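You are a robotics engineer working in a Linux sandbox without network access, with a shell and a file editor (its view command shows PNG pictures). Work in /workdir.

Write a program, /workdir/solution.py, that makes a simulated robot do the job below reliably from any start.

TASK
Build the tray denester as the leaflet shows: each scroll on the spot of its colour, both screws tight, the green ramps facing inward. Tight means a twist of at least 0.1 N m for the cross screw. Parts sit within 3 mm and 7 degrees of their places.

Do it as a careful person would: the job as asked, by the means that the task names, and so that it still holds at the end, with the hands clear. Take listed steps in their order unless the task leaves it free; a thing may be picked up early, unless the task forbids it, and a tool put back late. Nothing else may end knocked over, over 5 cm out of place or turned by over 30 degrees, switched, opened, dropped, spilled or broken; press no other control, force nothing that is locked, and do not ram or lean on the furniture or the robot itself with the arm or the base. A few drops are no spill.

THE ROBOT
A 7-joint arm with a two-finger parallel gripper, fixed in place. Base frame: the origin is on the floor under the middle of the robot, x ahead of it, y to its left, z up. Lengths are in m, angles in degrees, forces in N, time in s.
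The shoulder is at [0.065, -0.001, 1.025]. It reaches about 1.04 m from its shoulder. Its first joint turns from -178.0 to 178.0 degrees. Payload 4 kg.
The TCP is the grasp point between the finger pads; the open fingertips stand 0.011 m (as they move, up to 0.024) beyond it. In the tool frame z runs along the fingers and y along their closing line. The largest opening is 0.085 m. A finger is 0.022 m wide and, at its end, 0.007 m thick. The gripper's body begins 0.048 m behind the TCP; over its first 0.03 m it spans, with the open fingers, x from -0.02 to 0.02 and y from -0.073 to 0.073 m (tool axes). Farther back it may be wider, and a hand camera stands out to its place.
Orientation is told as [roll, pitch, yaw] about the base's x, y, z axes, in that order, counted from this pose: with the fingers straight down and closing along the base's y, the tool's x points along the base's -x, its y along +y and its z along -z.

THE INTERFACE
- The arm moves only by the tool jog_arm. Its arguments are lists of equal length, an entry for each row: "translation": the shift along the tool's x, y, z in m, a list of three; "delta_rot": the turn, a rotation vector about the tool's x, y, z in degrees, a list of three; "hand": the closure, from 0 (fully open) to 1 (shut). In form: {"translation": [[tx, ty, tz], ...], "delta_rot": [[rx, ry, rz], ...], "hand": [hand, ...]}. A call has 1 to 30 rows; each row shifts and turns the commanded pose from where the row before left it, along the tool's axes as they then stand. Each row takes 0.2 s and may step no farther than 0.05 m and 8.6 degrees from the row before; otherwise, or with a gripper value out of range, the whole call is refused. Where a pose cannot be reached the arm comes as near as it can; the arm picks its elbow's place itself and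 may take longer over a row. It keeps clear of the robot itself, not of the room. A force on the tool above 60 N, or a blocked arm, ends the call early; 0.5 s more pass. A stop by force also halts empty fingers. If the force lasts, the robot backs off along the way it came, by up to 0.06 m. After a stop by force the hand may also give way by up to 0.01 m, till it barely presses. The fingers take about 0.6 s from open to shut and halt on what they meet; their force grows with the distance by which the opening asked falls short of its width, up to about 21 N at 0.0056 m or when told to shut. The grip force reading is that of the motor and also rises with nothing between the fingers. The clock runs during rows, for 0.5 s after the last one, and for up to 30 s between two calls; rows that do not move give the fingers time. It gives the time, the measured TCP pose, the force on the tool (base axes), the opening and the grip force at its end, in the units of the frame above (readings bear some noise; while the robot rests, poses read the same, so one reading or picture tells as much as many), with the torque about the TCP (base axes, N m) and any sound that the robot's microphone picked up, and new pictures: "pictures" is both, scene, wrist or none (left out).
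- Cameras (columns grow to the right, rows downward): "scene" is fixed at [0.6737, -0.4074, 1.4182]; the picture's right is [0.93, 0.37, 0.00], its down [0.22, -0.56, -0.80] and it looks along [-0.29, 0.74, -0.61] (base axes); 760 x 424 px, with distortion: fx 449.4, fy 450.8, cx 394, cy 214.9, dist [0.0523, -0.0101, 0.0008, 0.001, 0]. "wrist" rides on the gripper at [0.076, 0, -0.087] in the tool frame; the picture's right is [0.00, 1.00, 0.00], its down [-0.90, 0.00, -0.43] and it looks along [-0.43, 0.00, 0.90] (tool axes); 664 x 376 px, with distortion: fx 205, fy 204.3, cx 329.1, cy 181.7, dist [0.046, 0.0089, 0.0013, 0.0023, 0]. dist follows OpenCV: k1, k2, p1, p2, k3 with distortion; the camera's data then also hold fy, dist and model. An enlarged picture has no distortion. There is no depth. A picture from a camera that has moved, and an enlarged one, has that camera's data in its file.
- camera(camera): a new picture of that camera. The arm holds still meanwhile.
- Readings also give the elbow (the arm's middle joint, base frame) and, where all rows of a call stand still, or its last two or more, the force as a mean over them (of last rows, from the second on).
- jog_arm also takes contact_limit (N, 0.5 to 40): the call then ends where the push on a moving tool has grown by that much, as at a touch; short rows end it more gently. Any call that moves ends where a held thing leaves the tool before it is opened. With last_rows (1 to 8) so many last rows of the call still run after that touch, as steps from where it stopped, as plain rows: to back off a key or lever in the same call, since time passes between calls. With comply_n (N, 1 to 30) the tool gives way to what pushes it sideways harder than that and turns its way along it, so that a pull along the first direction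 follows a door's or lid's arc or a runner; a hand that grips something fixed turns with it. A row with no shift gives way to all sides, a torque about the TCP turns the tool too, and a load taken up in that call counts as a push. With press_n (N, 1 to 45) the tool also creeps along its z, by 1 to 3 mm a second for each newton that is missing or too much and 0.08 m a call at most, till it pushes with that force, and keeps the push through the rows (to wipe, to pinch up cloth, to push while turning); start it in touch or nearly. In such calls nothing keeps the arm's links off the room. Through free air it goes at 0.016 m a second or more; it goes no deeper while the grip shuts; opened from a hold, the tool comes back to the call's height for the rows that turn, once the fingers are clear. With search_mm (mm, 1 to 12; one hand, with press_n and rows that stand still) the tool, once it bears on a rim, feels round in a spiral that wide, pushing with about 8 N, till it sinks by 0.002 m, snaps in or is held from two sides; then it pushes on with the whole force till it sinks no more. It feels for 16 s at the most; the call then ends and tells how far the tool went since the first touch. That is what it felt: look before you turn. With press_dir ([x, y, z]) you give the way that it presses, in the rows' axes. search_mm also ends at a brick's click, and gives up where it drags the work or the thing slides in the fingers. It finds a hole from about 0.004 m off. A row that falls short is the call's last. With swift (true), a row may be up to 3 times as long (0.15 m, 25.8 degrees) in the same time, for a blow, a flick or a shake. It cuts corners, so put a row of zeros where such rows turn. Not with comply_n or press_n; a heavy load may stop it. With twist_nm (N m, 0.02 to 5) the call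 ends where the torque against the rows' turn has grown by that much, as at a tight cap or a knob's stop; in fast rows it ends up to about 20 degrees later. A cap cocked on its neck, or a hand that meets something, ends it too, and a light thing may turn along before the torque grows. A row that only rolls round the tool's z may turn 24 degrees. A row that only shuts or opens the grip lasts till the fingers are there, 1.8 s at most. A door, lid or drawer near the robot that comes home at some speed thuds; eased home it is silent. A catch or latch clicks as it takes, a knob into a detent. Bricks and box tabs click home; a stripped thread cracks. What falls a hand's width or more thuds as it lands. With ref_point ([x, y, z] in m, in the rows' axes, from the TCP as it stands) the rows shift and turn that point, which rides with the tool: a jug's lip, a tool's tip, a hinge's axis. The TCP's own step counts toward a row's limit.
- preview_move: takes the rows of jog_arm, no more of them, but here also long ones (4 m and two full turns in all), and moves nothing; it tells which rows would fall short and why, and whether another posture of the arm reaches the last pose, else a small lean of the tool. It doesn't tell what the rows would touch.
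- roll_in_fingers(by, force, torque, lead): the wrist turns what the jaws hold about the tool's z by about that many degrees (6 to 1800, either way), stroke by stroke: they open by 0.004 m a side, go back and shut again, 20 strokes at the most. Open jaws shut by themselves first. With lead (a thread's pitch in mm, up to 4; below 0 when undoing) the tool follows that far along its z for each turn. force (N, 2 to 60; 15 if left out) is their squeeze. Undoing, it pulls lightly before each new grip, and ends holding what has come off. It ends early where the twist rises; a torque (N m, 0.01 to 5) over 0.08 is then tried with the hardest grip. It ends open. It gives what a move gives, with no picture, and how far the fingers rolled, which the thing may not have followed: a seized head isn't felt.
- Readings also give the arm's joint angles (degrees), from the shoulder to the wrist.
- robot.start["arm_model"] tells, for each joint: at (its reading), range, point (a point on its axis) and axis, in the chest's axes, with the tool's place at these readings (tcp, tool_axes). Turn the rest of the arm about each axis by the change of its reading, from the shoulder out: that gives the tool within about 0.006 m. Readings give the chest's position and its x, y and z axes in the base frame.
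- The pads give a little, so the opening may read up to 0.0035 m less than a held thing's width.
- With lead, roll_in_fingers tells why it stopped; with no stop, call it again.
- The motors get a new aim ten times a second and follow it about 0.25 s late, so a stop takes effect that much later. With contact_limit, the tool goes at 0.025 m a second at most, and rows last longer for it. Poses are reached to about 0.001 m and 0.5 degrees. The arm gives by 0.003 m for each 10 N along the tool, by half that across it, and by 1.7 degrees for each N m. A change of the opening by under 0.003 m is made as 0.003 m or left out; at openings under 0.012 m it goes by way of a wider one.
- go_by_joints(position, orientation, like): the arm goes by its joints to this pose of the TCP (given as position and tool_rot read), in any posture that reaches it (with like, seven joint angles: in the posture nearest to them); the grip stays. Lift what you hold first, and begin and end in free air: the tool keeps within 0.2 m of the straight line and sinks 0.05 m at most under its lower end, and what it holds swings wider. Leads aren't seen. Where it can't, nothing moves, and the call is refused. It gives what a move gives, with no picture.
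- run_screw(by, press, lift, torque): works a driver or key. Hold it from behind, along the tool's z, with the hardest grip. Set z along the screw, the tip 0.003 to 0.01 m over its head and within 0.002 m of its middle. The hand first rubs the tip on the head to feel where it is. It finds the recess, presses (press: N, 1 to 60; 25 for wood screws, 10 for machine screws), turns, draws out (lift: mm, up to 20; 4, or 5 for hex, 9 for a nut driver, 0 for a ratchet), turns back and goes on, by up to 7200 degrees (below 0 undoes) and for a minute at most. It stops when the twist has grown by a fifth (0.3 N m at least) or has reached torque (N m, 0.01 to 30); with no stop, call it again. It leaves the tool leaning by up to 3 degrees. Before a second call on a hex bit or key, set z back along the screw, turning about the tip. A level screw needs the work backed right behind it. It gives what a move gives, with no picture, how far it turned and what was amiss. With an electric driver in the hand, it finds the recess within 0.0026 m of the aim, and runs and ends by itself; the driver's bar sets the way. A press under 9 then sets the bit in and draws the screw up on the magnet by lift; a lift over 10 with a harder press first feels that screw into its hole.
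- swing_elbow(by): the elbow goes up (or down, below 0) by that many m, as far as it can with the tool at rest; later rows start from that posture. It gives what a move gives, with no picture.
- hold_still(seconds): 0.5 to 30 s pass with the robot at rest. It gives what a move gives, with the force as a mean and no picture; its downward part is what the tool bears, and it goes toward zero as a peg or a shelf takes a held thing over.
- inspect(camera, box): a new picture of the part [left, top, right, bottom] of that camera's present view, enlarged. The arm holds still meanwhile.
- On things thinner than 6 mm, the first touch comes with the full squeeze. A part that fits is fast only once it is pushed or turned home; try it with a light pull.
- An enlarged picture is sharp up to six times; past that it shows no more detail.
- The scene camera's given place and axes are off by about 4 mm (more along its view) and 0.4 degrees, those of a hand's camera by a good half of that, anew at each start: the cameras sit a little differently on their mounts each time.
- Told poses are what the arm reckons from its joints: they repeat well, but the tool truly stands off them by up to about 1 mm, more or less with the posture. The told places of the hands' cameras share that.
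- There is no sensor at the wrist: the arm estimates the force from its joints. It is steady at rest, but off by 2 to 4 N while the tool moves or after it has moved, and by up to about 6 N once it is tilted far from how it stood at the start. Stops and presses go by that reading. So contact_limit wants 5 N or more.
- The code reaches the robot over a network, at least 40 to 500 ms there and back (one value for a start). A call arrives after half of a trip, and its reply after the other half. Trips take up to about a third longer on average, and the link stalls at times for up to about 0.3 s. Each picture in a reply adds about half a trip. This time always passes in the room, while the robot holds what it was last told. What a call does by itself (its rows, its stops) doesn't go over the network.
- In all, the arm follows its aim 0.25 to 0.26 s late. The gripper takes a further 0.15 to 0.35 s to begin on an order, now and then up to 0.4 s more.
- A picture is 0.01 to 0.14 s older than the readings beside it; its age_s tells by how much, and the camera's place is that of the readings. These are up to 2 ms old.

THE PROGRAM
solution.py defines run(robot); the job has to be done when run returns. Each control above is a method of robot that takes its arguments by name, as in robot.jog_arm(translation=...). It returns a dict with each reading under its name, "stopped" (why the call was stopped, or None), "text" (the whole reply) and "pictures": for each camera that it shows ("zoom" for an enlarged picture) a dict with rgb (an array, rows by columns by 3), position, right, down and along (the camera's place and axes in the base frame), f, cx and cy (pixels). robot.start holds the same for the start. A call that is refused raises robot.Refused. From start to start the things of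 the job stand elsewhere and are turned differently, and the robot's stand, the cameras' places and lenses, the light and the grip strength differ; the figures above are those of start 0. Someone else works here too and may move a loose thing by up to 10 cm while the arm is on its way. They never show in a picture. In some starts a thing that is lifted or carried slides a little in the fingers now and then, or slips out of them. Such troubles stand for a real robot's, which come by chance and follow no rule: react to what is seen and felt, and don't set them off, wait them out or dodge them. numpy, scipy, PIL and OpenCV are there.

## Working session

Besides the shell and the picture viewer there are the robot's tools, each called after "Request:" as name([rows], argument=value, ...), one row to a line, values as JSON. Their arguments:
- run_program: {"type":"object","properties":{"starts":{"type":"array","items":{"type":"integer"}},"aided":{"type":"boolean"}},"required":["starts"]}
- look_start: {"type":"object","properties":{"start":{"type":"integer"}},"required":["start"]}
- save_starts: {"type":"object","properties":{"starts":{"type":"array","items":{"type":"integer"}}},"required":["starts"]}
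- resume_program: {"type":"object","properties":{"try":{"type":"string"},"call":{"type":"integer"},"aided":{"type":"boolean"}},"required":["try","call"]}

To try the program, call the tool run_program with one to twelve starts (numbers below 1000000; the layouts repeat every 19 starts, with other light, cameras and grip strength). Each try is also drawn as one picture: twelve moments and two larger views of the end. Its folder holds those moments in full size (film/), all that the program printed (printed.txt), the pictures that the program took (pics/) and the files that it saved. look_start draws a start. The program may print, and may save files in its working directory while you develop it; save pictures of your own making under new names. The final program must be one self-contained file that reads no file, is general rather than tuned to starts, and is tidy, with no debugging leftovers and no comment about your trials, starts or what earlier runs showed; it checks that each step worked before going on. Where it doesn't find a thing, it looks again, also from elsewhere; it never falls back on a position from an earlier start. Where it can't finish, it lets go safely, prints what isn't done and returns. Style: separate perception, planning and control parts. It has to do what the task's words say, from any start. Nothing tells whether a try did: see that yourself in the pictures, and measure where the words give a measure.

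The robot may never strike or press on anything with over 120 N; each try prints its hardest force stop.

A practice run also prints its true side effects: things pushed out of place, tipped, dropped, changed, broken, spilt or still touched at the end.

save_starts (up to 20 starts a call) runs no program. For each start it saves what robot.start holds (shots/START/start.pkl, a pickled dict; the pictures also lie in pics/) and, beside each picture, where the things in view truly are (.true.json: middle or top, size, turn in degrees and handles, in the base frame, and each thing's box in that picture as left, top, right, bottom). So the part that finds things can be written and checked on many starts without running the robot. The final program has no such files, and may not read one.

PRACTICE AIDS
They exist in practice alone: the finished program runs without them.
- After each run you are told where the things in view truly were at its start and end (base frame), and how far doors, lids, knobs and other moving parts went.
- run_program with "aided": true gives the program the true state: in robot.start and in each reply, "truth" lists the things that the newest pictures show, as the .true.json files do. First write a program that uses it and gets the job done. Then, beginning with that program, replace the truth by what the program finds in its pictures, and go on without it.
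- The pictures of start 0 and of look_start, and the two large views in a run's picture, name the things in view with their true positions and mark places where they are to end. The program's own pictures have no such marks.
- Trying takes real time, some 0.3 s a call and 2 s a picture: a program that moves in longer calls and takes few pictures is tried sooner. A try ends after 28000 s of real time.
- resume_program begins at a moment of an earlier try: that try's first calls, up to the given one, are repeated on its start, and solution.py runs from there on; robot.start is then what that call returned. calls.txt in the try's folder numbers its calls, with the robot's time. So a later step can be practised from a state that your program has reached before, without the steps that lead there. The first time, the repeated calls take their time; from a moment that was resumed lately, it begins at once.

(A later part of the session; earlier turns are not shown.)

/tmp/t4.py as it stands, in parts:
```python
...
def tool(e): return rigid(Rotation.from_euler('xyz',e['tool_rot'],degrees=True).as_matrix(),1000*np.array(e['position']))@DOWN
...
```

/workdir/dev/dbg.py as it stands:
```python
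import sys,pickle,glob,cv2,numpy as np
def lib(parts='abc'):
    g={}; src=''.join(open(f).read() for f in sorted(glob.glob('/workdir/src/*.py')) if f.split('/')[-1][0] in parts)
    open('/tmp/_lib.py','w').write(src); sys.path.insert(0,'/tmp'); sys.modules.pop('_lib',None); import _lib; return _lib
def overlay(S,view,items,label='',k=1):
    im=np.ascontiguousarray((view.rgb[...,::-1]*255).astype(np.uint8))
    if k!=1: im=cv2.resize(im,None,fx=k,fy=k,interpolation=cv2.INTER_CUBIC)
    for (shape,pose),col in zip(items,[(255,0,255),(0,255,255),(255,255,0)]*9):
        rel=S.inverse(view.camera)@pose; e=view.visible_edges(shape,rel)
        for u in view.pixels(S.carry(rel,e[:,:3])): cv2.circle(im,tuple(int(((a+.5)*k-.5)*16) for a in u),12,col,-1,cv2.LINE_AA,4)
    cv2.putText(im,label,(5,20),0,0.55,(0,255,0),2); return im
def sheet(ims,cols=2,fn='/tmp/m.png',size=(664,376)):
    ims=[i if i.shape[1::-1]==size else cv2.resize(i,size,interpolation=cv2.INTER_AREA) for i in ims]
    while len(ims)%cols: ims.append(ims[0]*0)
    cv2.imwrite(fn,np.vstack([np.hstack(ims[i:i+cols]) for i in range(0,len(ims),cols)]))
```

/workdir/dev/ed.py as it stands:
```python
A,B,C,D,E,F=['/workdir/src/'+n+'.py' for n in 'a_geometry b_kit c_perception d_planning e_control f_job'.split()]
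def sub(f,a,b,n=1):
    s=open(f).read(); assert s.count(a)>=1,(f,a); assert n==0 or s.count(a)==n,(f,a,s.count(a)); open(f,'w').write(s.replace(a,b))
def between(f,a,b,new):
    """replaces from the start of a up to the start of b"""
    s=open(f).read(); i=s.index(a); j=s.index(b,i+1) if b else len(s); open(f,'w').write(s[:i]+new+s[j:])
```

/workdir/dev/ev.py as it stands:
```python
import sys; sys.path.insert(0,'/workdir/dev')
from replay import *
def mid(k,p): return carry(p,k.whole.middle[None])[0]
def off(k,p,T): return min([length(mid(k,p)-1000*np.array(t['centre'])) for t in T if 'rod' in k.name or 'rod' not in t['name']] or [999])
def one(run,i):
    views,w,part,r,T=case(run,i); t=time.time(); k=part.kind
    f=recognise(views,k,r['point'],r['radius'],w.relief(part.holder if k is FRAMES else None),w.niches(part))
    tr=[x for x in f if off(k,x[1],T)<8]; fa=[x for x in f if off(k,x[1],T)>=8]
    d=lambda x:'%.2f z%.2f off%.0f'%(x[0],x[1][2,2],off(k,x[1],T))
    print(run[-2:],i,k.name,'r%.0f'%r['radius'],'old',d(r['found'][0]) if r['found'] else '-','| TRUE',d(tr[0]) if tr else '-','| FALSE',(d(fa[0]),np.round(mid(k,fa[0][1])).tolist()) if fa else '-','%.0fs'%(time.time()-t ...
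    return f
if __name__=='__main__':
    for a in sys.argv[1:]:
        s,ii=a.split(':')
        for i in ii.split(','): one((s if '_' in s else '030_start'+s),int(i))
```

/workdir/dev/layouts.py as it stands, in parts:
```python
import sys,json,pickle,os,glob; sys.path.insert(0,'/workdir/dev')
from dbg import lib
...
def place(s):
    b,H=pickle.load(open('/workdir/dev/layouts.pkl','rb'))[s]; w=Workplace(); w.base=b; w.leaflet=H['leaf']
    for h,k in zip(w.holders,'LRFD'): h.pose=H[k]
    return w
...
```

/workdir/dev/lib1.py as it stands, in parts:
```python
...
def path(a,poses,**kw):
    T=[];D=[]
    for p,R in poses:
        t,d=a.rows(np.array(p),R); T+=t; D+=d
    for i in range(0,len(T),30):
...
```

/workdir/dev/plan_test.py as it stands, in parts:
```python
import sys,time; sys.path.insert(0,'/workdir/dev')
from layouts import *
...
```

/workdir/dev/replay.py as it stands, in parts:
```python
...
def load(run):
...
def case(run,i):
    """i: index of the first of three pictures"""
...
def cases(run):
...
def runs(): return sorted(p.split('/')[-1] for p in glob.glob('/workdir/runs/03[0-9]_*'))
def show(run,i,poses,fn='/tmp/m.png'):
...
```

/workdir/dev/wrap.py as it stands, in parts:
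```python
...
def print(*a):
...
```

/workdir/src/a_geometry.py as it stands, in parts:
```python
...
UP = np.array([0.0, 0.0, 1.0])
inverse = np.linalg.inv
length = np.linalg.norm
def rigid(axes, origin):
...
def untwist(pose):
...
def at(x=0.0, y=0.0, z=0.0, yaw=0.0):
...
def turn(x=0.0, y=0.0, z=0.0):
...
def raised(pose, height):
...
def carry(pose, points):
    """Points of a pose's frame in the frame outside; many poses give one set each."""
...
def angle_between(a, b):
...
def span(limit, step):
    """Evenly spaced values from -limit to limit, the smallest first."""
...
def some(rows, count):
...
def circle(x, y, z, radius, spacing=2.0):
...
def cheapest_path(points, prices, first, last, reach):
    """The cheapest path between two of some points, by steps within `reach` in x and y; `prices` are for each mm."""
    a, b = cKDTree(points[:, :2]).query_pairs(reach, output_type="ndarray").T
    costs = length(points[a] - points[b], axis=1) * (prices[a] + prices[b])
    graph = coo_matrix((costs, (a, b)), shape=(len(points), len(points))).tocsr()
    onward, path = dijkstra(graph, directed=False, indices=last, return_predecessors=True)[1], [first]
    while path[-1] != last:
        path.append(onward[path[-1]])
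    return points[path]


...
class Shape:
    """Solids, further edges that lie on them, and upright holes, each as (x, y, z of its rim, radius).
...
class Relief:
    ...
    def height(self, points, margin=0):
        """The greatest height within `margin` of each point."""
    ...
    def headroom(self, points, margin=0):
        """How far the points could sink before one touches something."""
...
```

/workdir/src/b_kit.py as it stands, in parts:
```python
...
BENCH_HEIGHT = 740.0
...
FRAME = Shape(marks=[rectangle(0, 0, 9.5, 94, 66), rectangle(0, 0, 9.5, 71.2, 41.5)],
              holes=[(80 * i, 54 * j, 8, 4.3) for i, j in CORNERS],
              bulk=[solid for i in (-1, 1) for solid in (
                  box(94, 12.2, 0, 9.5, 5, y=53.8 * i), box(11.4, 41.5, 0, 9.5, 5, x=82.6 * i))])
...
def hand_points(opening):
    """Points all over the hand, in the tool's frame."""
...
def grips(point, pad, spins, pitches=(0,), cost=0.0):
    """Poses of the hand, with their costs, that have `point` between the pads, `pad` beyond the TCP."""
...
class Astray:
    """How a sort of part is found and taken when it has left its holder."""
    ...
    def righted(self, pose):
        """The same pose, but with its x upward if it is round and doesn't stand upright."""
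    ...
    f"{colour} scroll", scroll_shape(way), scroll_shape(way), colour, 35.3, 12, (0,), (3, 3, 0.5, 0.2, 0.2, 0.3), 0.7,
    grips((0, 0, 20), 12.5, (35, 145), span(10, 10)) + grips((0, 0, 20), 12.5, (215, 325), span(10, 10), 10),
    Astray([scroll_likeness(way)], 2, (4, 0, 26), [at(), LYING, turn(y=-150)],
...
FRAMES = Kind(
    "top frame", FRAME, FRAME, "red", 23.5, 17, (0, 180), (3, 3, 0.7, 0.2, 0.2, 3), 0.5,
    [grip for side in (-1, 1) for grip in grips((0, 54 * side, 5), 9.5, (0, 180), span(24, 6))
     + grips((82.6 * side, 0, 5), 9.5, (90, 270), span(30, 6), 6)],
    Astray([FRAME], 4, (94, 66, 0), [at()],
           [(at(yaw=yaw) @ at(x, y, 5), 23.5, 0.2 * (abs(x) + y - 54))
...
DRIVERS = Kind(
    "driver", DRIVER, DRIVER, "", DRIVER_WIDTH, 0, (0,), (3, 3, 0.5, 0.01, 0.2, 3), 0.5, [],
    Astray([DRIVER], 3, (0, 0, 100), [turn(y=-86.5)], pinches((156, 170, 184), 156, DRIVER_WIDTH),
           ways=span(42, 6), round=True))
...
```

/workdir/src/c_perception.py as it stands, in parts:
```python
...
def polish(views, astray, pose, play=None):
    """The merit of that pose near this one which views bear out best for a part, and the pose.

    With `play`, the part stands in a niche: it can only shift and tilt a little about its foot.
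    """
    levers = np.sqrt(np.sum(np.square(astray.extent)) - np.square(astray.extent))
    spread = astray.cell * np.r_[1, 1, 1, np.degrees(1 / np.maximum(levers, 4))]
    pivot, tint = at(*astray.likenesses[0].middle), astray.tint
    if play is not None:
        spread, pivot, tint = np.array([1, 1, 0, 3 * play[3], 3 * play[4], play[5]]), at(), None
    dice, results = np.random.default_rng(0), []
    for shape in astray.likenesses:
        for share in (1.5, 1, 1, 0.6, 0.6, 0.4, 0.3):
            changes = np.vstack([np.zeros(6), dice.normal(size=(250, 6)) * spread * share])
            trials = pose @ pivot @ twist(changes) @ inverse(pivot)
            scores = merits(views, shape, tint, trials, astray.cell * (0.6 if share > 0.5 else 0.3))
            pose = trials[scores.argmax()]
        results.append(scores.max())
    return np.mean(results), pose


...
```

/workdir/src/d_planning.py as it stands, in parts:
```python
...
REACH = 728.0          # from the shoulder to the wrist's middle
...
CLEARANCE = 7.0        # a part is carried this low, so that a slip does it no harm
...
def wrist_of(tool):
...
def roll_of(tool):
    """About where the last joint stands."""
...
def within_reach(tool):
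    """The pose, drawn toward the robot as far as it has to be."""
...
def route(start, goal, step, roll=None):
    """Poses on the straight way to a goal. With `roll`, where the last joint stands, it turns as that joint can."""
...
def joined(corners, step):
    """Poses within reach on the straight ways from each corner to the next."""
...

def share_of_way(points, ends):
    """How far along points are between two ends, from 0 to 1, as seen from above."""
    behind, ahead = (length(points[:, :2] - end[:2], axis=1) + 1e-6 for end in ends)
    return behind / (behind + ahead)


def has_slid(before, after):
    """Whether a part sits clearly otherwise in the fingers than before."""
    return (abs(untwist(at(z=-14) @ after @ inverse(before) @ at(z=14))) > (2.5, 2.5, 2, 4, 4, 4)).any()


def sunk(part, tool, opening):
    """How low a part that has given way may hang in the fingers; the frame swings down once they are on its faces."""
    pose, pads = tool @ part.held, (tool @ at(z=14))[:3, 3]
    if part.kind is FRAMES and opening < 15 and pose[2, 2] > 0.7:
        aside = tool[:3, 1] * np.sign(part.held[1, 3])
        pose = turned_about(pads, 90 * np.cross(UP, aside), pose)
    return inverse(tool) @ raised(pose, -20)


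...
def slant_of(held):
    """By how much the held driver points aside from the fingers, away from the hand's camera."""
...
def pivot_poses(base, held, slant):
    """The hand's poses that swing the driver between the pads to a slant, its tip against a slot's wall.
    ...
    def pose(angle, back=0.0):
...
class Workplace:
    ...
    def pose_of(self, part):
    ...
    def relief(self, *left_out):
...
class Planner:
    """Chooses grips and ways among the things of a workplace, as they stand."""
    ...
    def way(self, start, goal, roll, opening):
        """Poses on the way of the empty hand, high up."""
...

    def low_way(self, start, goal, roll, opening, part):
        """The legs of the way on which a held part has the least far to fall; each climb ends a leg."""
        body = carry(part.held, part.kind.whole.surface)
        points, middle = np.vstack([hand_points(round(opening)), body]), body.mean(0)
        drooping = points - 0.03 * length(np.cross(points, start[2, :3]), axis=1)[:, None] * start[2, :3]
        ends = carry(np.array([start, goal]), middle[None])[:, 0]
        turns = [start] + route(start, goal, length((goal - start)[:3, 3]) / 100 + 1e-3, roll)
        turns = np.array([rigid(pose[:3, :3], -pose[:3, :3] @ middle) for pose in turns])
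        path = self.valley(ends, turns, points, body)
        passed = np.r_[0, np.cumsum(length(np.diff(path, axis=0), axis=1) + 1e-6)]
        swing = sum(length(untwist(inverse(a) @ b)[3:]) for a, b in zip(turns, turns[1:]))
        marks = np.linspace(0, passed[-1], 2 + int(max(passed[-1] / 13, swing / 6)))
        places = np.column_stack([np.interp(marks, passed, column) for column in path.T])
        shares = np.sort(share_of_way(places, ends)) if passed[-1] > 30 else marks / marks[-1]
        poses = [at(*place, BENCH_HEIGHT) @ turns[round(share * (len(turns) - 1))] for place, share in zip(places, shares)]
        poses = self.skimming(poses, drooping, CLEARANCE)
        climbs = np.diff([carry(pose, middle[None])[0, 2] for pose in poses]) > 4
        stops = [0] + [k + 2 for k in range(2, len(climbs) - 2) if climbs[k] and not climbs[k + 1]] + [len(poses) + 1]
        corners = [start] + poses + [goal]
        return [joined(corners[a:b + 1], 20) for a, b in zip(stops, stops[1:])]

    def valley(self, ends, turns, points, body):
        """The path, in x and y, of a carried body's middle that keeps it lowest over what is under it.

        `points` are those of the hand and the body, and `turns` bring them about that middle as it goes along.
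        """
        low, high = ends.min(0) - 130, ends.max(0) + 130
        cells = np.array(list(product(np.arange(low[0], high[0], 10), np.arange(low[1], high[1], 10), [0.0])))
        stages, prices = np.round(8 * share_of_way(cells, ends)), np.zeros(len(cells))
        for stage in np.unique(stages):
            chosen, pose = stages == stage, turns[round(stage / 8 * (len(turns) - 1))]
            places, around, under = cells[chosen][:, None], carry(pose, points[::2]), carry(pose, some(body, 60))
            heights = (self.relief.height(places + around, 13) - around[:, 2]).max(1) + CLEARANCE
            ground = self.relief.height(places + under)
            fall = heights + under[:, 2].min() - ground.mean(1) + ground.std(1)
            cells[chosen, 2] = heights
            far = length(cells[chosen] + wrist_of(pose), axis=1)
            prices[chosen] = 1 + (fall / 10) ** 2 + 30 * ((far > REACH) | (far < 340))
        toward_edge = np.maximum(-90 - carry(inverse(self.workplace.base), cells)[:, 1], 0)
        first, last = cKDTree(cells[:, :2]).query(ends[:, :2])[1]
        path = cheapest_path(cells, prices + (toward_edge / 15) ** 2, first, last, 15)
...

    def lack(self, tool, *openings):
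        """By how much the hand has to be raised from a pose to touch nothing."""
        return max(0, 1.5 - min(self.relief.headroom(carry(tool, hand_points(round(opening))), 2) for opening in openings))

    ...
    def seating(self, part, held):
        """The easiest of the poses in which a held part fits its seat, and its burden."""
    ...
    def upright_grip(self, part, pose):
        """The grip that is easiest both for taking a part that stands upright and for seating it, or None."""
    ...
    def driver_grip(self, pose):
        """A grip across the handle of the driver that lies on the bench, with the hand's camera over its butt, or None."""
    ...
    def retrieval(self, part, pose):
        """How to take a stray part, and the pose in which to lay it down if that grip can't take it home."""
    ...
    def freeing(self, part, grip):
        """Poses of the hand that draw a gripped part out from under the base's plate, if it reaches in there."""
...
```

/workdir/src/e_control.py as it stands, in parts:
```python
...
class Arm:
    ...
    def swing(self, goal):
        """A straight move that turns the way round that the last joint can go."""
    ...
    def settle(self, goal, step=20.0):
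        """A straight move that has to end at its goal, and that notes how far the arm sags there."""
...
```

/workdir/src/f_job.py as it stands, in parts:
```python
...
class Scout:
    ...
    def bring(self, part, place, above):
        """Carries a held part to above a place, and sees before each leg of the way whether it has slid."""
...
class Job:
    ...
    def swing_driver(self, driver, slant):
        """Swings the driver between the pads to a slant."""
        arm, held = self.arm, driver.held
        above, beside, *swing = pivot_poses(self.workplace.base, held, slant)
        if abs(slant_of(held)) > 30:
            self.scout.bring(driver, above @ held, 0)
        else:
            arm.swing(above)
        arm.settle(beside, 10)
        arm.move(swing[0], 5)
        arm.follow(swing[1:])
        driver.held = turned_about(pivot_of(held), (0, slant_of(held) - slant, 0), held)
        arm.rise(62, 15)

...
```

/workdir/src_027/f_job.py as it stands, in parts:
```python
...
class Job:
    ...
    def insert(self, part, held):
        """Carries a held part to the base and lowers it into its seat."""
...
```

```bash
cd /workdir && cat > /tmp/e1.py <<'EOF'
import sys; sys.path.insert(0,'/workdir/dev')
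from ed import *
between(F,'''        arm, held = self.arm, driver.held
        above, beside''','''        arm.settle(beside, 10)''','''        arm, base = self.arm, self.workplace.base
        if abs(slant_of(driver.held)) > 30:
            self.scout.bring(driver, pivot_poses(base, driver.held, slant)[0] @ driver.held, 0)
        held = driver.held
        above, beside, *swing = pivot_poses(base, held, slant)
        arm.swing(above)
''')
sub(D,"if part.kind is FRAMES and opening < 15 and pose[2, 2] > 0.7:","if part.kind is FRAMES and part.firm and opening < 15:")
EOF
python /tmp/e1.py
cat > dev/way_test.py <<'EOF'
import sys,time; sys.path.insert(0,'/workdir/dev')
from layouts import *
import cv2
ims=[]
for s in map(int,sys.argv[1:]):
    w=place(s); t=time.time(); out=[]
    R=w.relief(); g=np.stack(np.meshgrid(np.arange(-480,480,1.),np.arange(260,-200,-1.),[0.]),-1)[:,:,0]
    im=cv2.cvtColor(np.uint8(np.clip(60+3*(R.height(carry(w.base,g))-740),0,255)),cv2.COLOR_GRAY2BGR)
    for n,p in enumerate(w.parts[:8]+[w.driver]+w.parts[8:]):
        pl=Planner(w,p); pose=w.pose_of(p); drv=p is w.driver
        gr=pl.driver_grip(pose) if drv else pl.upright_grip(p,pose); p.held=gr.held; pl=Planner(w)
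        if drv: goal=pivot_poses(w.base,p.held,0)[0]
        else: goal=raised(pl.seating(p,gr.held)[0]@inverse(p.held),p.kind.depth+CLEARANCE)
        start=raised(gr.tool,8+p.kind.astray.hole); t0=time.time()
        legs=pl.low_way(start,goal,roll_of(start),gr.width,p); poses=sum(legs,[]); dt=time.time()-t0
        body=carry(p.held,p.kind.whole.surface); hand=hand_points(round(gr.width))
        fine=[q for a,b in zip([start]+poses,poses) for q in route(a,b,3)]
        hr=min(pl.relief.headroom(carry(q,np.vstack([body,hand])),2) for q in fine)
        fall=[carry(q,body)[:,2].min()-pl.relief.height(carry(q,body)).mean() for q in poses]
        out.append('%s %dL %dr h%.0f f%.0f/%.0f'%(p.kind.name.split()[-1][:3],len(legs),len(poses),hr,np.median(fall),np.percentile(fall,85)))
        for q,f in zip(poses,fall):
            m=carry(inverse(w.base)@q,body.mean(0)[None])[0]; cv2.circle(im,(int(m[0]+480),int(260-m[1])),2,(0,200,0) if f<12 else (0,220,255) if f<25 else (0,0,255),-1)
        p.held=None; p.placed=not drv
    print(s,'%.0fs'%(time.time()-t),' | '.join(out),flush=True); ims.append(im)
if len(ims)%2: ims.append(ims[0]*0)
cv2.imwrite('/tmp/m.png',np.vstack([np.hstack(ims[i:i+2]) for i in range(0,min(len(ims),4),2)]))
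EOF
python dev/way_test.py 0 1 2 5
```

```text
0 6s scr 4L 34r h7 f27/41 | scr 3L 33r h7 f27/37 | scr 3L 37r h7 f8/28 | scr 3L 34r h7 f8/29 | bar 3L 39r h8 f35/51 | bar 2L 35r h8 f31/45 | scr 3L 27r h7 f21/41 | scr 3L 24r h7 f21/41 | dri 3L 41r h11 f19/39 | gui 3L 43r h7 f16/28 | gui 3L 32r h7 f17/28 | rod 5L 36r h7 f18/37 | rod 4L 26r h7 f13/32 | rod 3L 42r h7 f7/27 | rod 3L 29r h7 f7/30 | fra 4L 38r h8 f140/168
1 6s scr 3L 41r h7 f24/41 | scr 2L 41r h7 f13/31 | scr 3L 42r h7 f8/27 | scr 3L 39r h7 f18/33 | bar 4L 42r h8 f29/56 | bar 4L 37r h8 f37/57 | scr 3L 26r h7 f21/40 | scr 3L 27r h7 f21/41 | dri 3L 41r h9 f20/35 | gui 2L 58r h7 f8/20 | gui 3L 33r h7 f16/28 | rod 3L 53r h7 f7/26 | rod 4L 30r h7 f9/32 | rod 3L 46r h7 f7/27 | rod 3L 35r h7 f7/31 | fra 3L 36r h8 f147/168
2 6s scr 3L 50r h7 f20/29 | scr 4L 36r h7 f25/33 | scr 3L 41r h7 f7/27 | scr 5L 57r h7 f30/68 | bar 3L 45r h8 f32/41 | bar 4L 36r h8 f32/42 | scr 3L 29r h7 f13/36 | scr 3L 23r h7 f21/42 | dri 2L 41r h11 f19/44 | gui 3L 61r h7 f10/23 | gui 3L 30r h7 f10/30 | rod 4L 46r h7 f7/27 | rod 3L 32r h7 f7/29 | rod 3L 46r h7 f7/27 | rod 3L 33r h7 f7/32 | fra 4L 38r h10 f142/170
5 6s scr 4L 47r h7 f27/38 | scr 4L 35r h7 f25/45 | scr 3L 39r h7 f7/28 | scr 6L 64r h7 f23/41 | bar 4L 44r h8 f33/42 | bar 2L 37r h8 f31/43 | scr 3L 27r h7 f21/37 | scr 2L 25r h7 f21/38 | dri 2L 42r h11 f19/39 | gui 3L 54r h7 f15/23 | gui 3L 32r h7 f16/27 | rod 3L 47r h7 f7/29 | rod 3L 28r h7 f7/32 | rod 3L 45r h7 f7/27 | rod 3L 32r h7 f7/32 | fra 4L 39r h9 f154/167
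```

View /tmp/m.png

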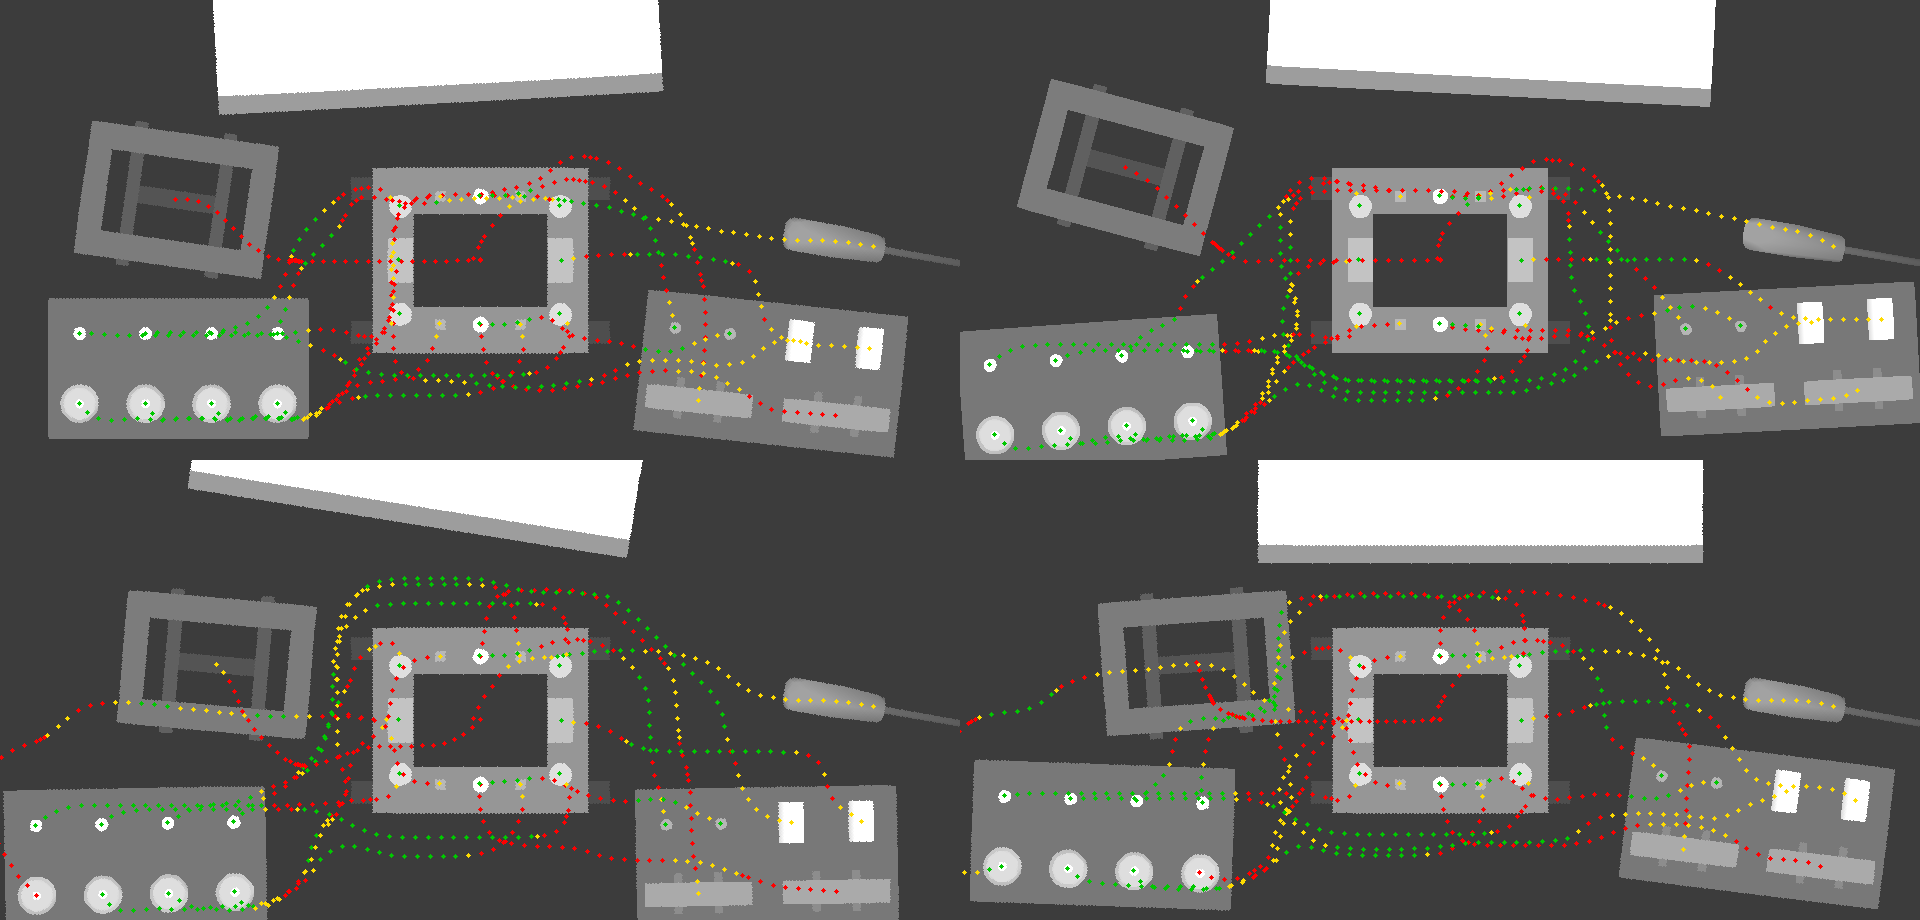

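```bash
cd /workdir && cat > /tmp/e1.py <<'EOF'
import sys; sys.path.insert(0,'/workdir/dev')
from ed import *
sub(A,'''"""The cheapest path between two of some points, by steps within `reach` in x and y; `prices` are for each mm."""''',
 '''"""The least cost between two of some points, and that path, by steps within `reach` in x and y.

    `prices` are for each mm at each point.
    """''')
sub(A,'''    onward, path = dijkstra(graph, directed=False, indices=last, return_predecessors=True)[1], [first]
''','''    (totals, onward), path = dijkstra(graph, directed=False, indices=last, return_predecessors=True), [first]
''')
sub(A,"    return points[path]\n","    return totals[first], points[path]\n")
between(D,'''    def low_way(self''','''    def lack(self''','''    def low_way(self, start, goal, roll, opening, part):
        """The legs of the way on which a held part has the least far to fall; each climb ends a leg."""
        body = carry(part.held, part.kind.whole.surface)
        points, middle = np.vstack([hand_points(round(opening)), body]), body.mean(0)
        points -= 0.03 * length(np.cross(points, start[2, :3]), axis=1)[:, None] * start[2, :3]  # what juts out droops
        ends = carry(np.array([start, goal]), middle[None])[:, 0]
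        turns = [start] + route(start, goal, length((goal - start)[:3, 3]) / 200 + 1e-3, roll)
        turns = np.array([rigid(pose[:3, :3], -pose[:3, :3] @ middle) for pose in turns])
        options = [(*self.valley(ends, turns, stretch_turned, points, body), stretch_turned)
                   for stretch_turned in ((0, 1), (0.45, 1), (0, 0.55))]
        _, path, stretch_turned = min(options, key=lambda option: option[0] + 300 * (1 - np.ptp(option[2])))
        passed = np.r_[0, np.cumsum(length(np.diff(path, axis=0), axis=1) + 1e-6)]
        swing = sum(length(untwist(inverse(a) @ b)[3:]) for a, b in zip(turns, turns[1:]))
        marks = np.linspace(0, passed[-1], 2 + int(max(passed[-1] / 7, swing / 4)))
        places = np.column_stack([np.interp(marks, passed, column) for column in path.T])
        shares = np.sort(share_turned(places, ends, stretch_turned)) if passed[-1] > 60 else marks / marks[-1]
        poses = [at(*place, BENCH_HEIGHT) @ turns[round(share * (len(turns) - 1))] for place, share in zip(places, shares)]
        poses = self.skimming(poses, points, CLEARANCE)
        rises = np.r_[99, np.diff(carry(np.array(poses), middle[None])[:, 0, 2]), 99]
        legs, last = [[]], start
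        for k, pose in enumerate(poses + [goal]):
            if k % 2 == 0 or k >= len(poses) or abs(rises[k:k + 2]).max() > 1.5:
                legs[-1], last = legs[-1] + joined([last, pose], 20), pose
            if 4 < k < len(poses) - 4 and rises[k] > 5 and rises[k + 1:k + 4].max() < 5:
                legs.append([])
        return legs

    def valley(self, ends, turns, stretch_turned, points, body):
        """The path in x and y of a carried body's middle that keeps it lowest over what is under it, with its cost.

        `points` are those of the hand and the body; `turns` bring them about that middle along a stretch of the way.
        """
        low, high = ends.min(0) - 130, ends.max(0) + 130
        cells = np.array(list(product(np.arange(low[0], high[0], 10), np.arange(low[1], high[1], 10), [0.0])))
        stages, prices = np.round(12 * share_turned(cells, ends, stretch_turned)), np.zeros(len(cells))
        for stage in np.unique(stages):
            chosen, pose = stages == stage, turns[round(stage / 12 * (len(turns) - 1))]
            places, around, under = cells[chosen][:, None], carry(pose, points[::2]), carry(pose, some(body, 60))
            heights = (self.relief.height(places + around, 12) - around[:, 2]).max(1) + CLEARANCE
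            ground = self.relief.height(places + under)
            fall = heights + under[:, 2].min() - ground.mean(1) + ground.std(1)
            cells[chosen, 2] = heights
            far = length(cells[chosen] + wrist_of(pose), axis=1)
            prices[chosen] = 1 + (fall / 12) ** 2 + 30 * ((far > REACH) | (far < 340))
        toward_edge = np.maximum(-100 - carry(inverse(self.workplace.base), cells)[:, 1], 0)
        first, last = cKDTree(cells[:, :2]).query(ends[:, :2])[1]
        cost, path = cheapest_path(cells, prices + (toward_edge / 25) ** 2, first, last, 15)
        path = np.pad(np.vstack([ends[:1], path[1:-1], ends[1:]])[:, :2], ((6, 6), (0, 0)), "reflect", reflect_type="odd")
        return cost, gaussian_filter1d(path, 1.3, axis=0)[6:-6]

    def skimming(self, poses, points, clearance, floor=0.0):
        """Poses, raised till points of the tool's frame pass over the relief by a clearance, and over a floor."""
        for _ in range(2):
            moved = [carry(within_reach(pose), points) for pose in poses]
            needed = [pose[2, 3] + max(clearance - self.relief.headroom(there, 5), floor - there[:, 2].min(), 0)
                      for pose, there in zip(poses, moved)]
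            heights = grey_closing(maximum_filter1d(needed, 3), 3) if _ else needed
            poses = [raised(pose, height - pose[2, 3]) for pose, height in zip(poses, heights)]
        return poses

''')
between(D,'def share_of_way(','def has_slid(','''def share_turned(points, ends, stretch_turned):
    """How much of its turn a thing has made at points between two ends, if it turns along a stretch (0 to 1) of the way."""
    behind, ahead = (length(points[:, :2] - end[:2], axis=1) + 1e-6 for end in ends)
    return np.interp(behind / (behind + ahead), stretch_turned, (0, 1))


''')
sub(B,"grips((0, 0, 20), 12.5, (35, 145), span(10, 10)) + grips((0, 0, 20), 12.5, (215, 325), span(10, 10), 10)","grips((0, 0, 20), 8, (35, 145), span(10, 10)) + grips((0, 0, 20), 8, (215, 325), span(10, 10), 10)")
EOF
python /tmp/e1.py; python dev/way_test.py 0 1 2 5; python dev/plan_test.py 0 1 2 5 7 11
```

```text
0 8s scr 4L 48r h7 f25/32 | scr 3L 40r h7 f25/33 | scr 3L 42r h7 f7/29 | scr 3L 41r h7 f10/32 | bar 4L 46r h8 f33/48 | bar 2L 43r h8 f23/40 | scr 3L 35r h7 f12/31 | scr 3L 29r h7 f11/33 | dri 2L 57r h9 f13/23 | gui 4L 54r h7 f8/22 | gui 2L 33r h7 f15/23 | rod 4L 54r h7 f7/26 | rod 2L 29r h7 f7/27 | rod 3L 43r h7 f7/19 | rod 2L 31r h7 f7/27 | fra 3L 66r h8 f33/146
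1 8s scr 3L 69r h7 f7/32 | scr 2L 51r h7 f13/31 | scr 3L 46r h7 f7/27 | scr 3L 45r h7 f7/29 | bar 3L 48r h8 f26/55 | bar 2L 63r h8 f24/33 | scr 2L 37r h7 f12/30 | scr 3L 35r h7 f10/27 | dri 2L 61r h7 f14/19 | gui 3L 62r h7 f8/16 | gui 3L 41r h7 f14/21 | rod 2L 53r h7 f7/23 | rod 3L 33r h7 f7/22 | rod 3L 49r h7 f7/19 | rod 3L 38r h7 f7/22 | fra 4L 43r h7 f120/168
2 8s scr 4L 65r h7 f20/30 | scr 4L 42r h7 f23/33 | scr 3L 46r h7 f7/28 | scr 3L 46r h7 f7/28 | bar 3L 54r h8 f28/38 | bar 2L 43r h8 f22/38 | scr 3L 34r h7 f9/27 | scr 3L 27r h7 f17/31 | dri 2L 61r h10 f14/24 | gui 3L 74r h7 f8/16 | gui 2L 33r h7 f8/24 | rod 4L 48r h7 f7/19 | rod 3L 35r h7 f7/27 | rod 2L 51r h7 f7/20 | rod 3L 37r h7 f7/23 | fra 3L 70r h8 f29/145
5 8s scr 4L 57r h7 f24/33 | scr 4L 42r h7 f23/33 | scr 3L 44r h7 f7/28 | scr 3L 45r h7 f7/28 | bar 4L 47r h8 f29/40 | bar 2L 46r h8 f22/37 | scr 3L 31r h7 f10/29 | scr 3L 32r h7 f15/28 | dri 2L 55r h9 f13/25 | gui 4L 68r h7 f8/17 | gui 3L 38r h7 f14/19 | rod 4L 47r h7 f7/20 | rod 2L 28r h7 f7/28 | rod 3L 45r h7 f7/21 | rod 3L 36r h7 f7/24 | fra 5L 67r h10 f82/156
0 2s DRV l0 c3 s87
1 2s DRV l0 c4 s80
2 2s DRV l0 c3 s86
5 2s bar l1 g13 c14/2 | DRV l0 c4 s87
7 2s DRV l0 c3 s86
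11 2s bar l1 g13 c15/3 | DRV l0 c3 s75 | fra l2 g13 c15/0
```

View /tmp/m.png

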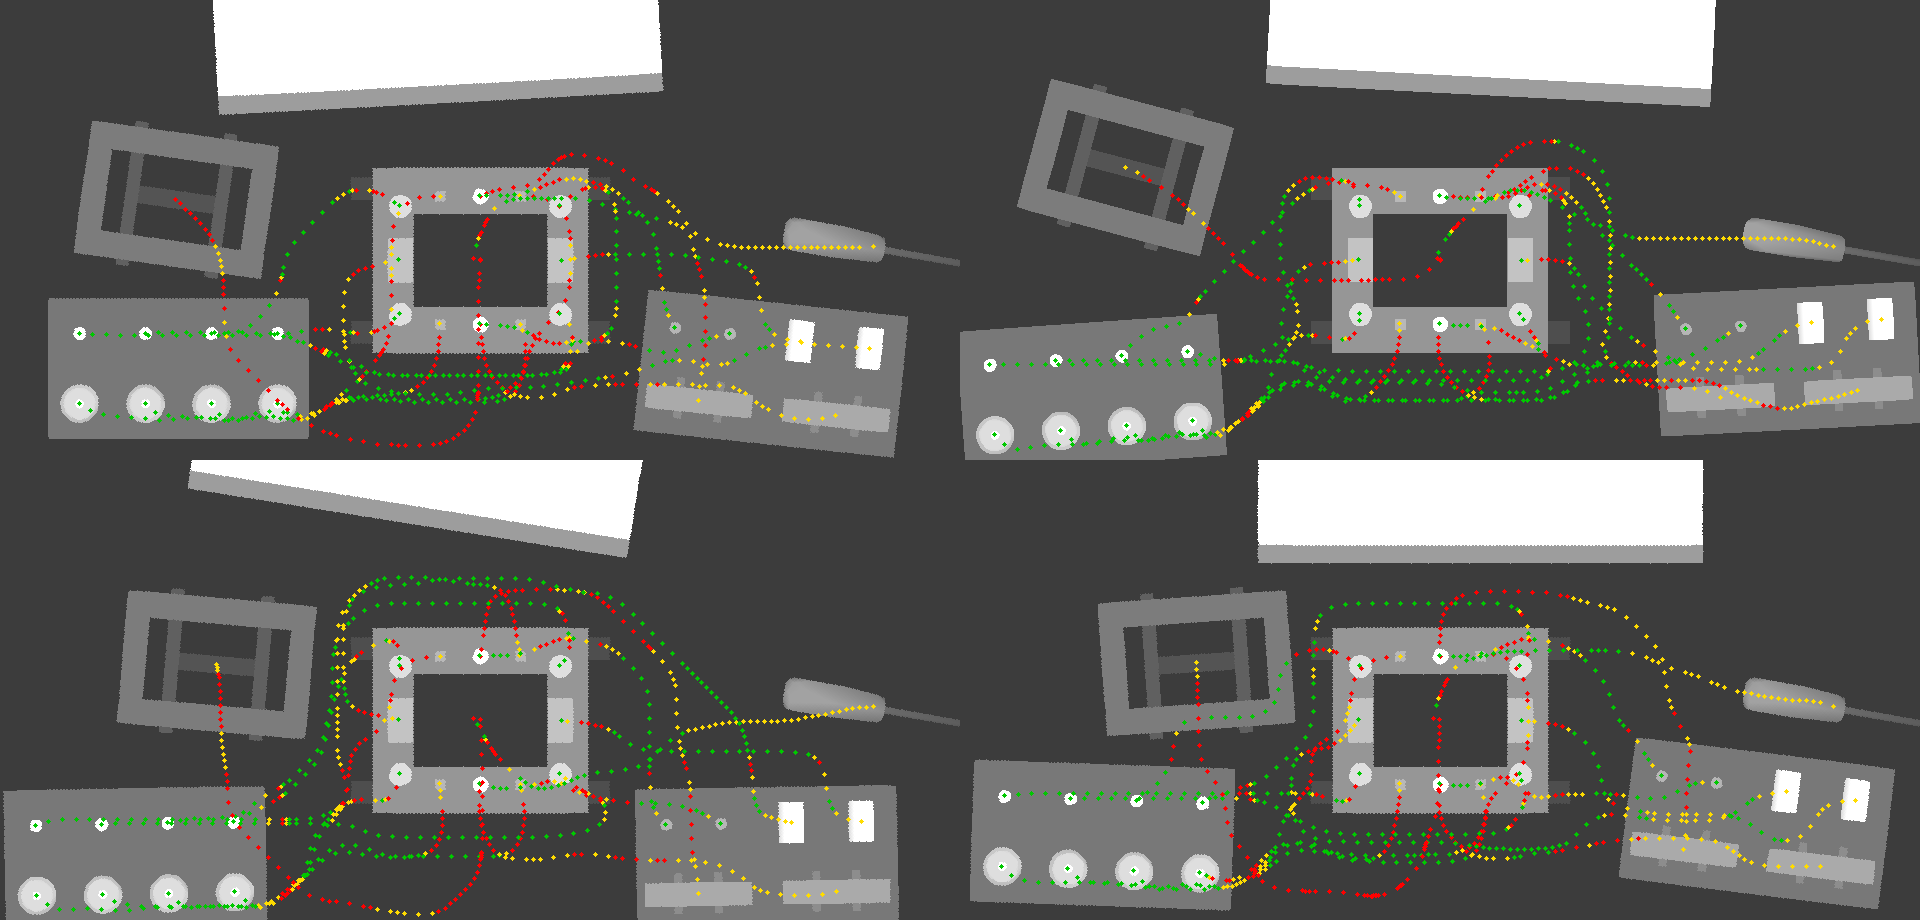

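```bash
cd /workdir && cat > /tmp/e1.py <<'EOF'
import sys; sys.path.insert(0,'/workdir/dev')
from ed import *
between(D,'''        for _ in range(2):
            moved = [carry(within_reach''','''    def lack(self''','''        heights = np.array([pose[2, 3] for pose in poses])
        for _ in range(2):
            moved = [carry(within_reach(raised(pose, height - pose[2, 3])), points) for pose, height in zip(poses, heights)]
            heights += [max(clearance - self.relief.headroom(there, 5), floor - there[:, 2].min(), 0) for there in moved]
        heights = grey_closing(maximum_filter1d(heights, 3), 3)
        return [raised(pose, height - pose[2, 3]) for pose, height in zip(poses, heights)]

''')
sub(D,"prices[chosen] = 1 + (fall / 12) ** 2 +","prices[chosen] = 1 + np.minimum(fall / 12, 4.5) ** 2 +")
sub(D,"toward_edge = np.maximum(-100 - carry(inverse(self.workplace.base), cells)[:, 1], 0)","toward_edge = np.maximum(np.ptp(body, axis=0)[:2].max() / 2 - 120 - carry(inverse(self.workplace.base), cells)[:, 1], 0)")
EOF
python /tmp/e1.py; python dev/way_test.py 0 1 2 5 | cut -c1-100,300-; python dev/ev.py 031_start47:114 031_start48:107; python - <<'EOF'
import sys; sys.path.insert(0,'/workdir/dev')
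from replay import *
import collections
for run in runs():
    for i in cases(run):
        r=load(run)[i+2]['rec']
        if r['kind'] in('top frame','driver'): print(run,i,r['kind'],'r%.0f'%r['radius'],'%.2f z%.2f'%(r['found'][0][0],r['found'][0][1][2,2]) if r['found'] else '-',end=' | ')
print(len(FRAMES.astray.attitudes),len(DRIVERS.astray.attitudes))
EOF
```

```text
0 8s scr 4L 48r h7 f25/32 | scr 3L 41r h7 f25/33 | scr 3L 42r h7 f7/29 | scr 3L 41r h7 f10/32 | bar  rod 3L 43r h7 f7/19 | rod 2L 31r h7 f7/27 | fra 3L 48r h10 f146/166
1 8s scr 3L 69r h7 f7/32 | scr 2L 50r h7 f13/31 | scr 3L 46r h7 f7/27 | scr 3L 45r h7 f7/29 | bar 3Lod 3L 49r h7 f7/19 | rod 3L 38r h7 f7/23 | fra 4L 42r h8 f132/163
2 8s scr 4L 65r h7 f20/30 | scr 4L 42r h7 f23/33 | scr 3L 46r h7 f7/28 | scr 3L 46r h7 f7/28 | bar 4od 2L 51r h7 f7/20 | rod 3L 37r h7 f7/23 | fra 3L 46r h8 f144/171
5 8s scr 4L 57r h7 f24/33 | scr 4L 42r h7 f23/33 | scr 3L 44r h7 f7/28 | scr 3L 45r h7 f7/28 | bar 4rod 3L 45r h7 f7/20 | rod 3L 36r h7 f7/24 | fra 3L 45r h8 f147/169
47 114 top frame r140 old 0.15 z1.00 off74 | TRUE - | FALSE ('0.15 z0.99 off74', [352.0, 556.0, 752.0]) 47s
48 107 driver r140 old 0.37 z0.56 off34 | TRUE 0.59 z0.15 off7 | FALSE ('0.36 z0.56 off34', [445.0, 377.0, 799.0]) 20s
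030_start20 62 driver r140 0.81 z0.05 | 030_start20 65 driver r62 0.79 z0.04 | 030_start20 79 driver r140 0.81 z0.45 | 030_start20 82 driver r62 0.81 z0.44 | 030_start20 87 driver r140 0.82 z0.45 | 030_start20 90 driver r62 0.82 z0.45 | 030_start20 95 driver r140 0.82 z0.07 | 030_start20 98 driver r62 0.80 z0.05 | 030_start26 69 driver r140 0.80 z0.19 | 030_start26 72 driver r62 0.78 z0.20 | 030_start26 77 driver r140 0.81 z0.07 | 030_start26 80 driver r62 0.81 z0.05 | 030_start26 127 top frame r140 0.85 z0.82 | 030_start26 130 top frame r66 0.69 z0.86 | 030_start26 135 top frame r140 0.97 z1.00 | 030_start26 138 top frame r66 0.97 z1.00 | 031_start44 70 driver r140 0.79 z-0.13 | 031_start44 73 driver r62 0.80 z-0.14 | 031_start44 78 driver r140 0.81 z0.06 | 031_start44 81 driver r62 0.83 z0.05 | 031_start47 114 top frame r140 0.15 z1.00 | 031_start47 117 top frame r140 -0.03 z0.89 | 031_start47 120 top frame r140 0.04 z0.92 | 031_start47 123 top frame r140 0.00 z0.87 | 031_start47 126 top frame r140 0.05 z0.78 | 031_start47 129 top frame r140 -0.15 z0.87 | 031_start47 132 top frame r140 0.00 z0.87 | 031_start48 55 driver r140 0.78 z-0.04 | 031_start48 58 driver r62 0.80 z-0.03 | 031_start48 68 driver r140 0.35 z0.20 | 031_start48 71 driver r140 0.39 z-0.20 | 031_start48 74 driver r140 - | 031_start48 77 driver r140 0.51 z0.14 | 031_start48 80 driver r62 0.46 z0.07 | 031_start48 83 driver r62 0.36 z0.34 | 031_start48 86 driver r140 0.36 z-0.05 | 031_start48 89 driver r140 0.36 z0.50 | 031_start48 92 driver r140 0.80 z0.05 | 031_start48 95 driver r62 0.83 z0.06 | 031_start48 107 driver r140 0.37 z0.56 | 031_start48 110 driver r140 0.44 z0.42 | 031_start48 113 driver r62 0.33 z0.12 | 031_start48 116 driver r62 0.44 z0.06 | 031_start48 119 driver r140 0.35 z0.22 | 031_start48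 122 driver r140 0.47 z0.20 | 031_start48 125 driver r62 0.36 z0.13 | 031_start48 128 driver r140 0.33 z0.12 | 031_start48 131 driver r140 0.50 z0.15 | 031_start48 134 driver r62 0.38 z0.03 | 031_start48 137 driver r62 0.38 z0.20 | 031_start48 142 driver r140 0.34 z0.33 | 031_start48 145 driver r140 0.16 z0.28 | 031_start48 148 driver r140 0.48 z0.04 | 031_start48 151 driver r62 0.42 z-0.01 | 031_start48 154 driver r140 0.23 z0.51 | 031_start48 157 driver r140 0.39 z0.04 | 031_start48 160 driver r140 0.42 z0.21 | 031_start48 163 driver r62 0.36 z0.16 | 031_start48 166 driver r140 0.31 z-0.05 | 031_start48 171 driver r140 0.38 z-0.07 | 031_start48 174 driver r140 0.42 z-0.15 | 031_start48 177 driver r62 0.40 z0.19 | 031_start48 180 driver r140 - | 031_start48 183 driver r140 0.58 z-0.10 | 031_start48 186 driver r62 0.39 z0.15 | 031_start48 189 driver r62 0.36 z0.19 | 031_start48 192 driver r140 0.49 z0.03 | 031_start48 195 driver r62 0.40 z0.08 | 031_start48 198 driver r62 0.41 z0.21 | 031_start48 201 driver r140 0.39 z0.27 | 031_start48 204 driver r140 0.44 z0.04 | 031_start48 207 driver r62 0.37 z0.03 | 031_start49 79 driver r140 0.82 z0.04 | 031_start49 82 driver r62 0.82 z0.06 | 5490 1310
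```

```bash
cd /workdir && cat > /tmp/e1.py <<'EOF'
import sys; sys.path.insert(0,'/workdir/dev')
from ed import *
sub(B,"Astray([FRAME], 4, (94, 66, 0), [at()],","Astray([Shape(FRAME.matter)], 7, (94, 66, 0), [at(), turn(x=60), turn(y=60), turn(42, 42), turn(42, -42)],")
sub(C,'''    spread = astray.cell * np.r_[1, 1, 1,''','''    cell = min(astray.cell, 4)
    spread = cell * np.r_[1, 1, 1,''')
sub(C,"trials, astray.cell * (0.6 if share","trials, cell * (0.6 if share")
EOF
python /tmp/e1.py; cat > /tmp/t2.py <<'EOF'
import sys; sys.path.insert(0,'/workdir/dev')
from ev import *
ims=[]
for a in sys.argv[1:]:
    run,i=a.split(':'); i=int(i); f=one(run,i); views,w,part,r,T=case(run,i)
    if not f: continue
    ims+=show(run,i,[f[0][1]]); t=time.time()
    pl=Planner(w,part); pose=part.kind.astray.righted(f[0][1]); g,laid=pl.retrieval(part,pose)
    print('   plan',None if g is None else ('lean %.0f w%.0f lay %s free %d'%(angle_between(g.tool[:3,2],-UP),g.width,laid is not None,len(pl.freeing(part,g))),'headroom %.0f'%pl.relief.headroom(carry(pose,part.kind.whole.surface))),'%.0fs'%(time.time()-t))
sheet(ims,3,size=(560,317))
EOF
python /tmp/t2.py 031_start47:114 030_start26:127 030_start26:135 031_start48:107
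```

```text
47 114 top frame r140 old 0.15 z1.00 off74 | TRUE 0.81 z-0.01 off4 | FALSE ('0.61 z-0.01 off23', [374.0, 505.0, 804.0]) 41s
   plan ('lean 45 w24 lay False free 0', 'headroom -2') 1s
26 127 top frame r140 old 0.85 z0.82 off3 | TRUE 0.79 z0.81 off4 | FALSE ('0.48 z0.89 off12', [416.0, 446.0, 807.0]) 44s
   plan ('lean 18 w24 lay False free 0', 'headroom -27') 3s
26 135 top frame r140 old 0.97 z1.00 off2 | TRUE 0.88 z1.00 off2 | FALSE ('0.30 z0.37 off78', [329.0, 648.0, 821.0]) 43s
   plan ('lean 0 w24 lay False free 0', 'headroom -7') 2s
48 107 driver r140 old 0.37 z0.56 off34 | TRUE 0.59 z0.15 off7 | FALSE ('0.36 z0.56 off34', [445.0, 377.0, 799.0]) 20s
   plan ('lean 22 w32 lay False free 9', 'headroom -34') 1s
```

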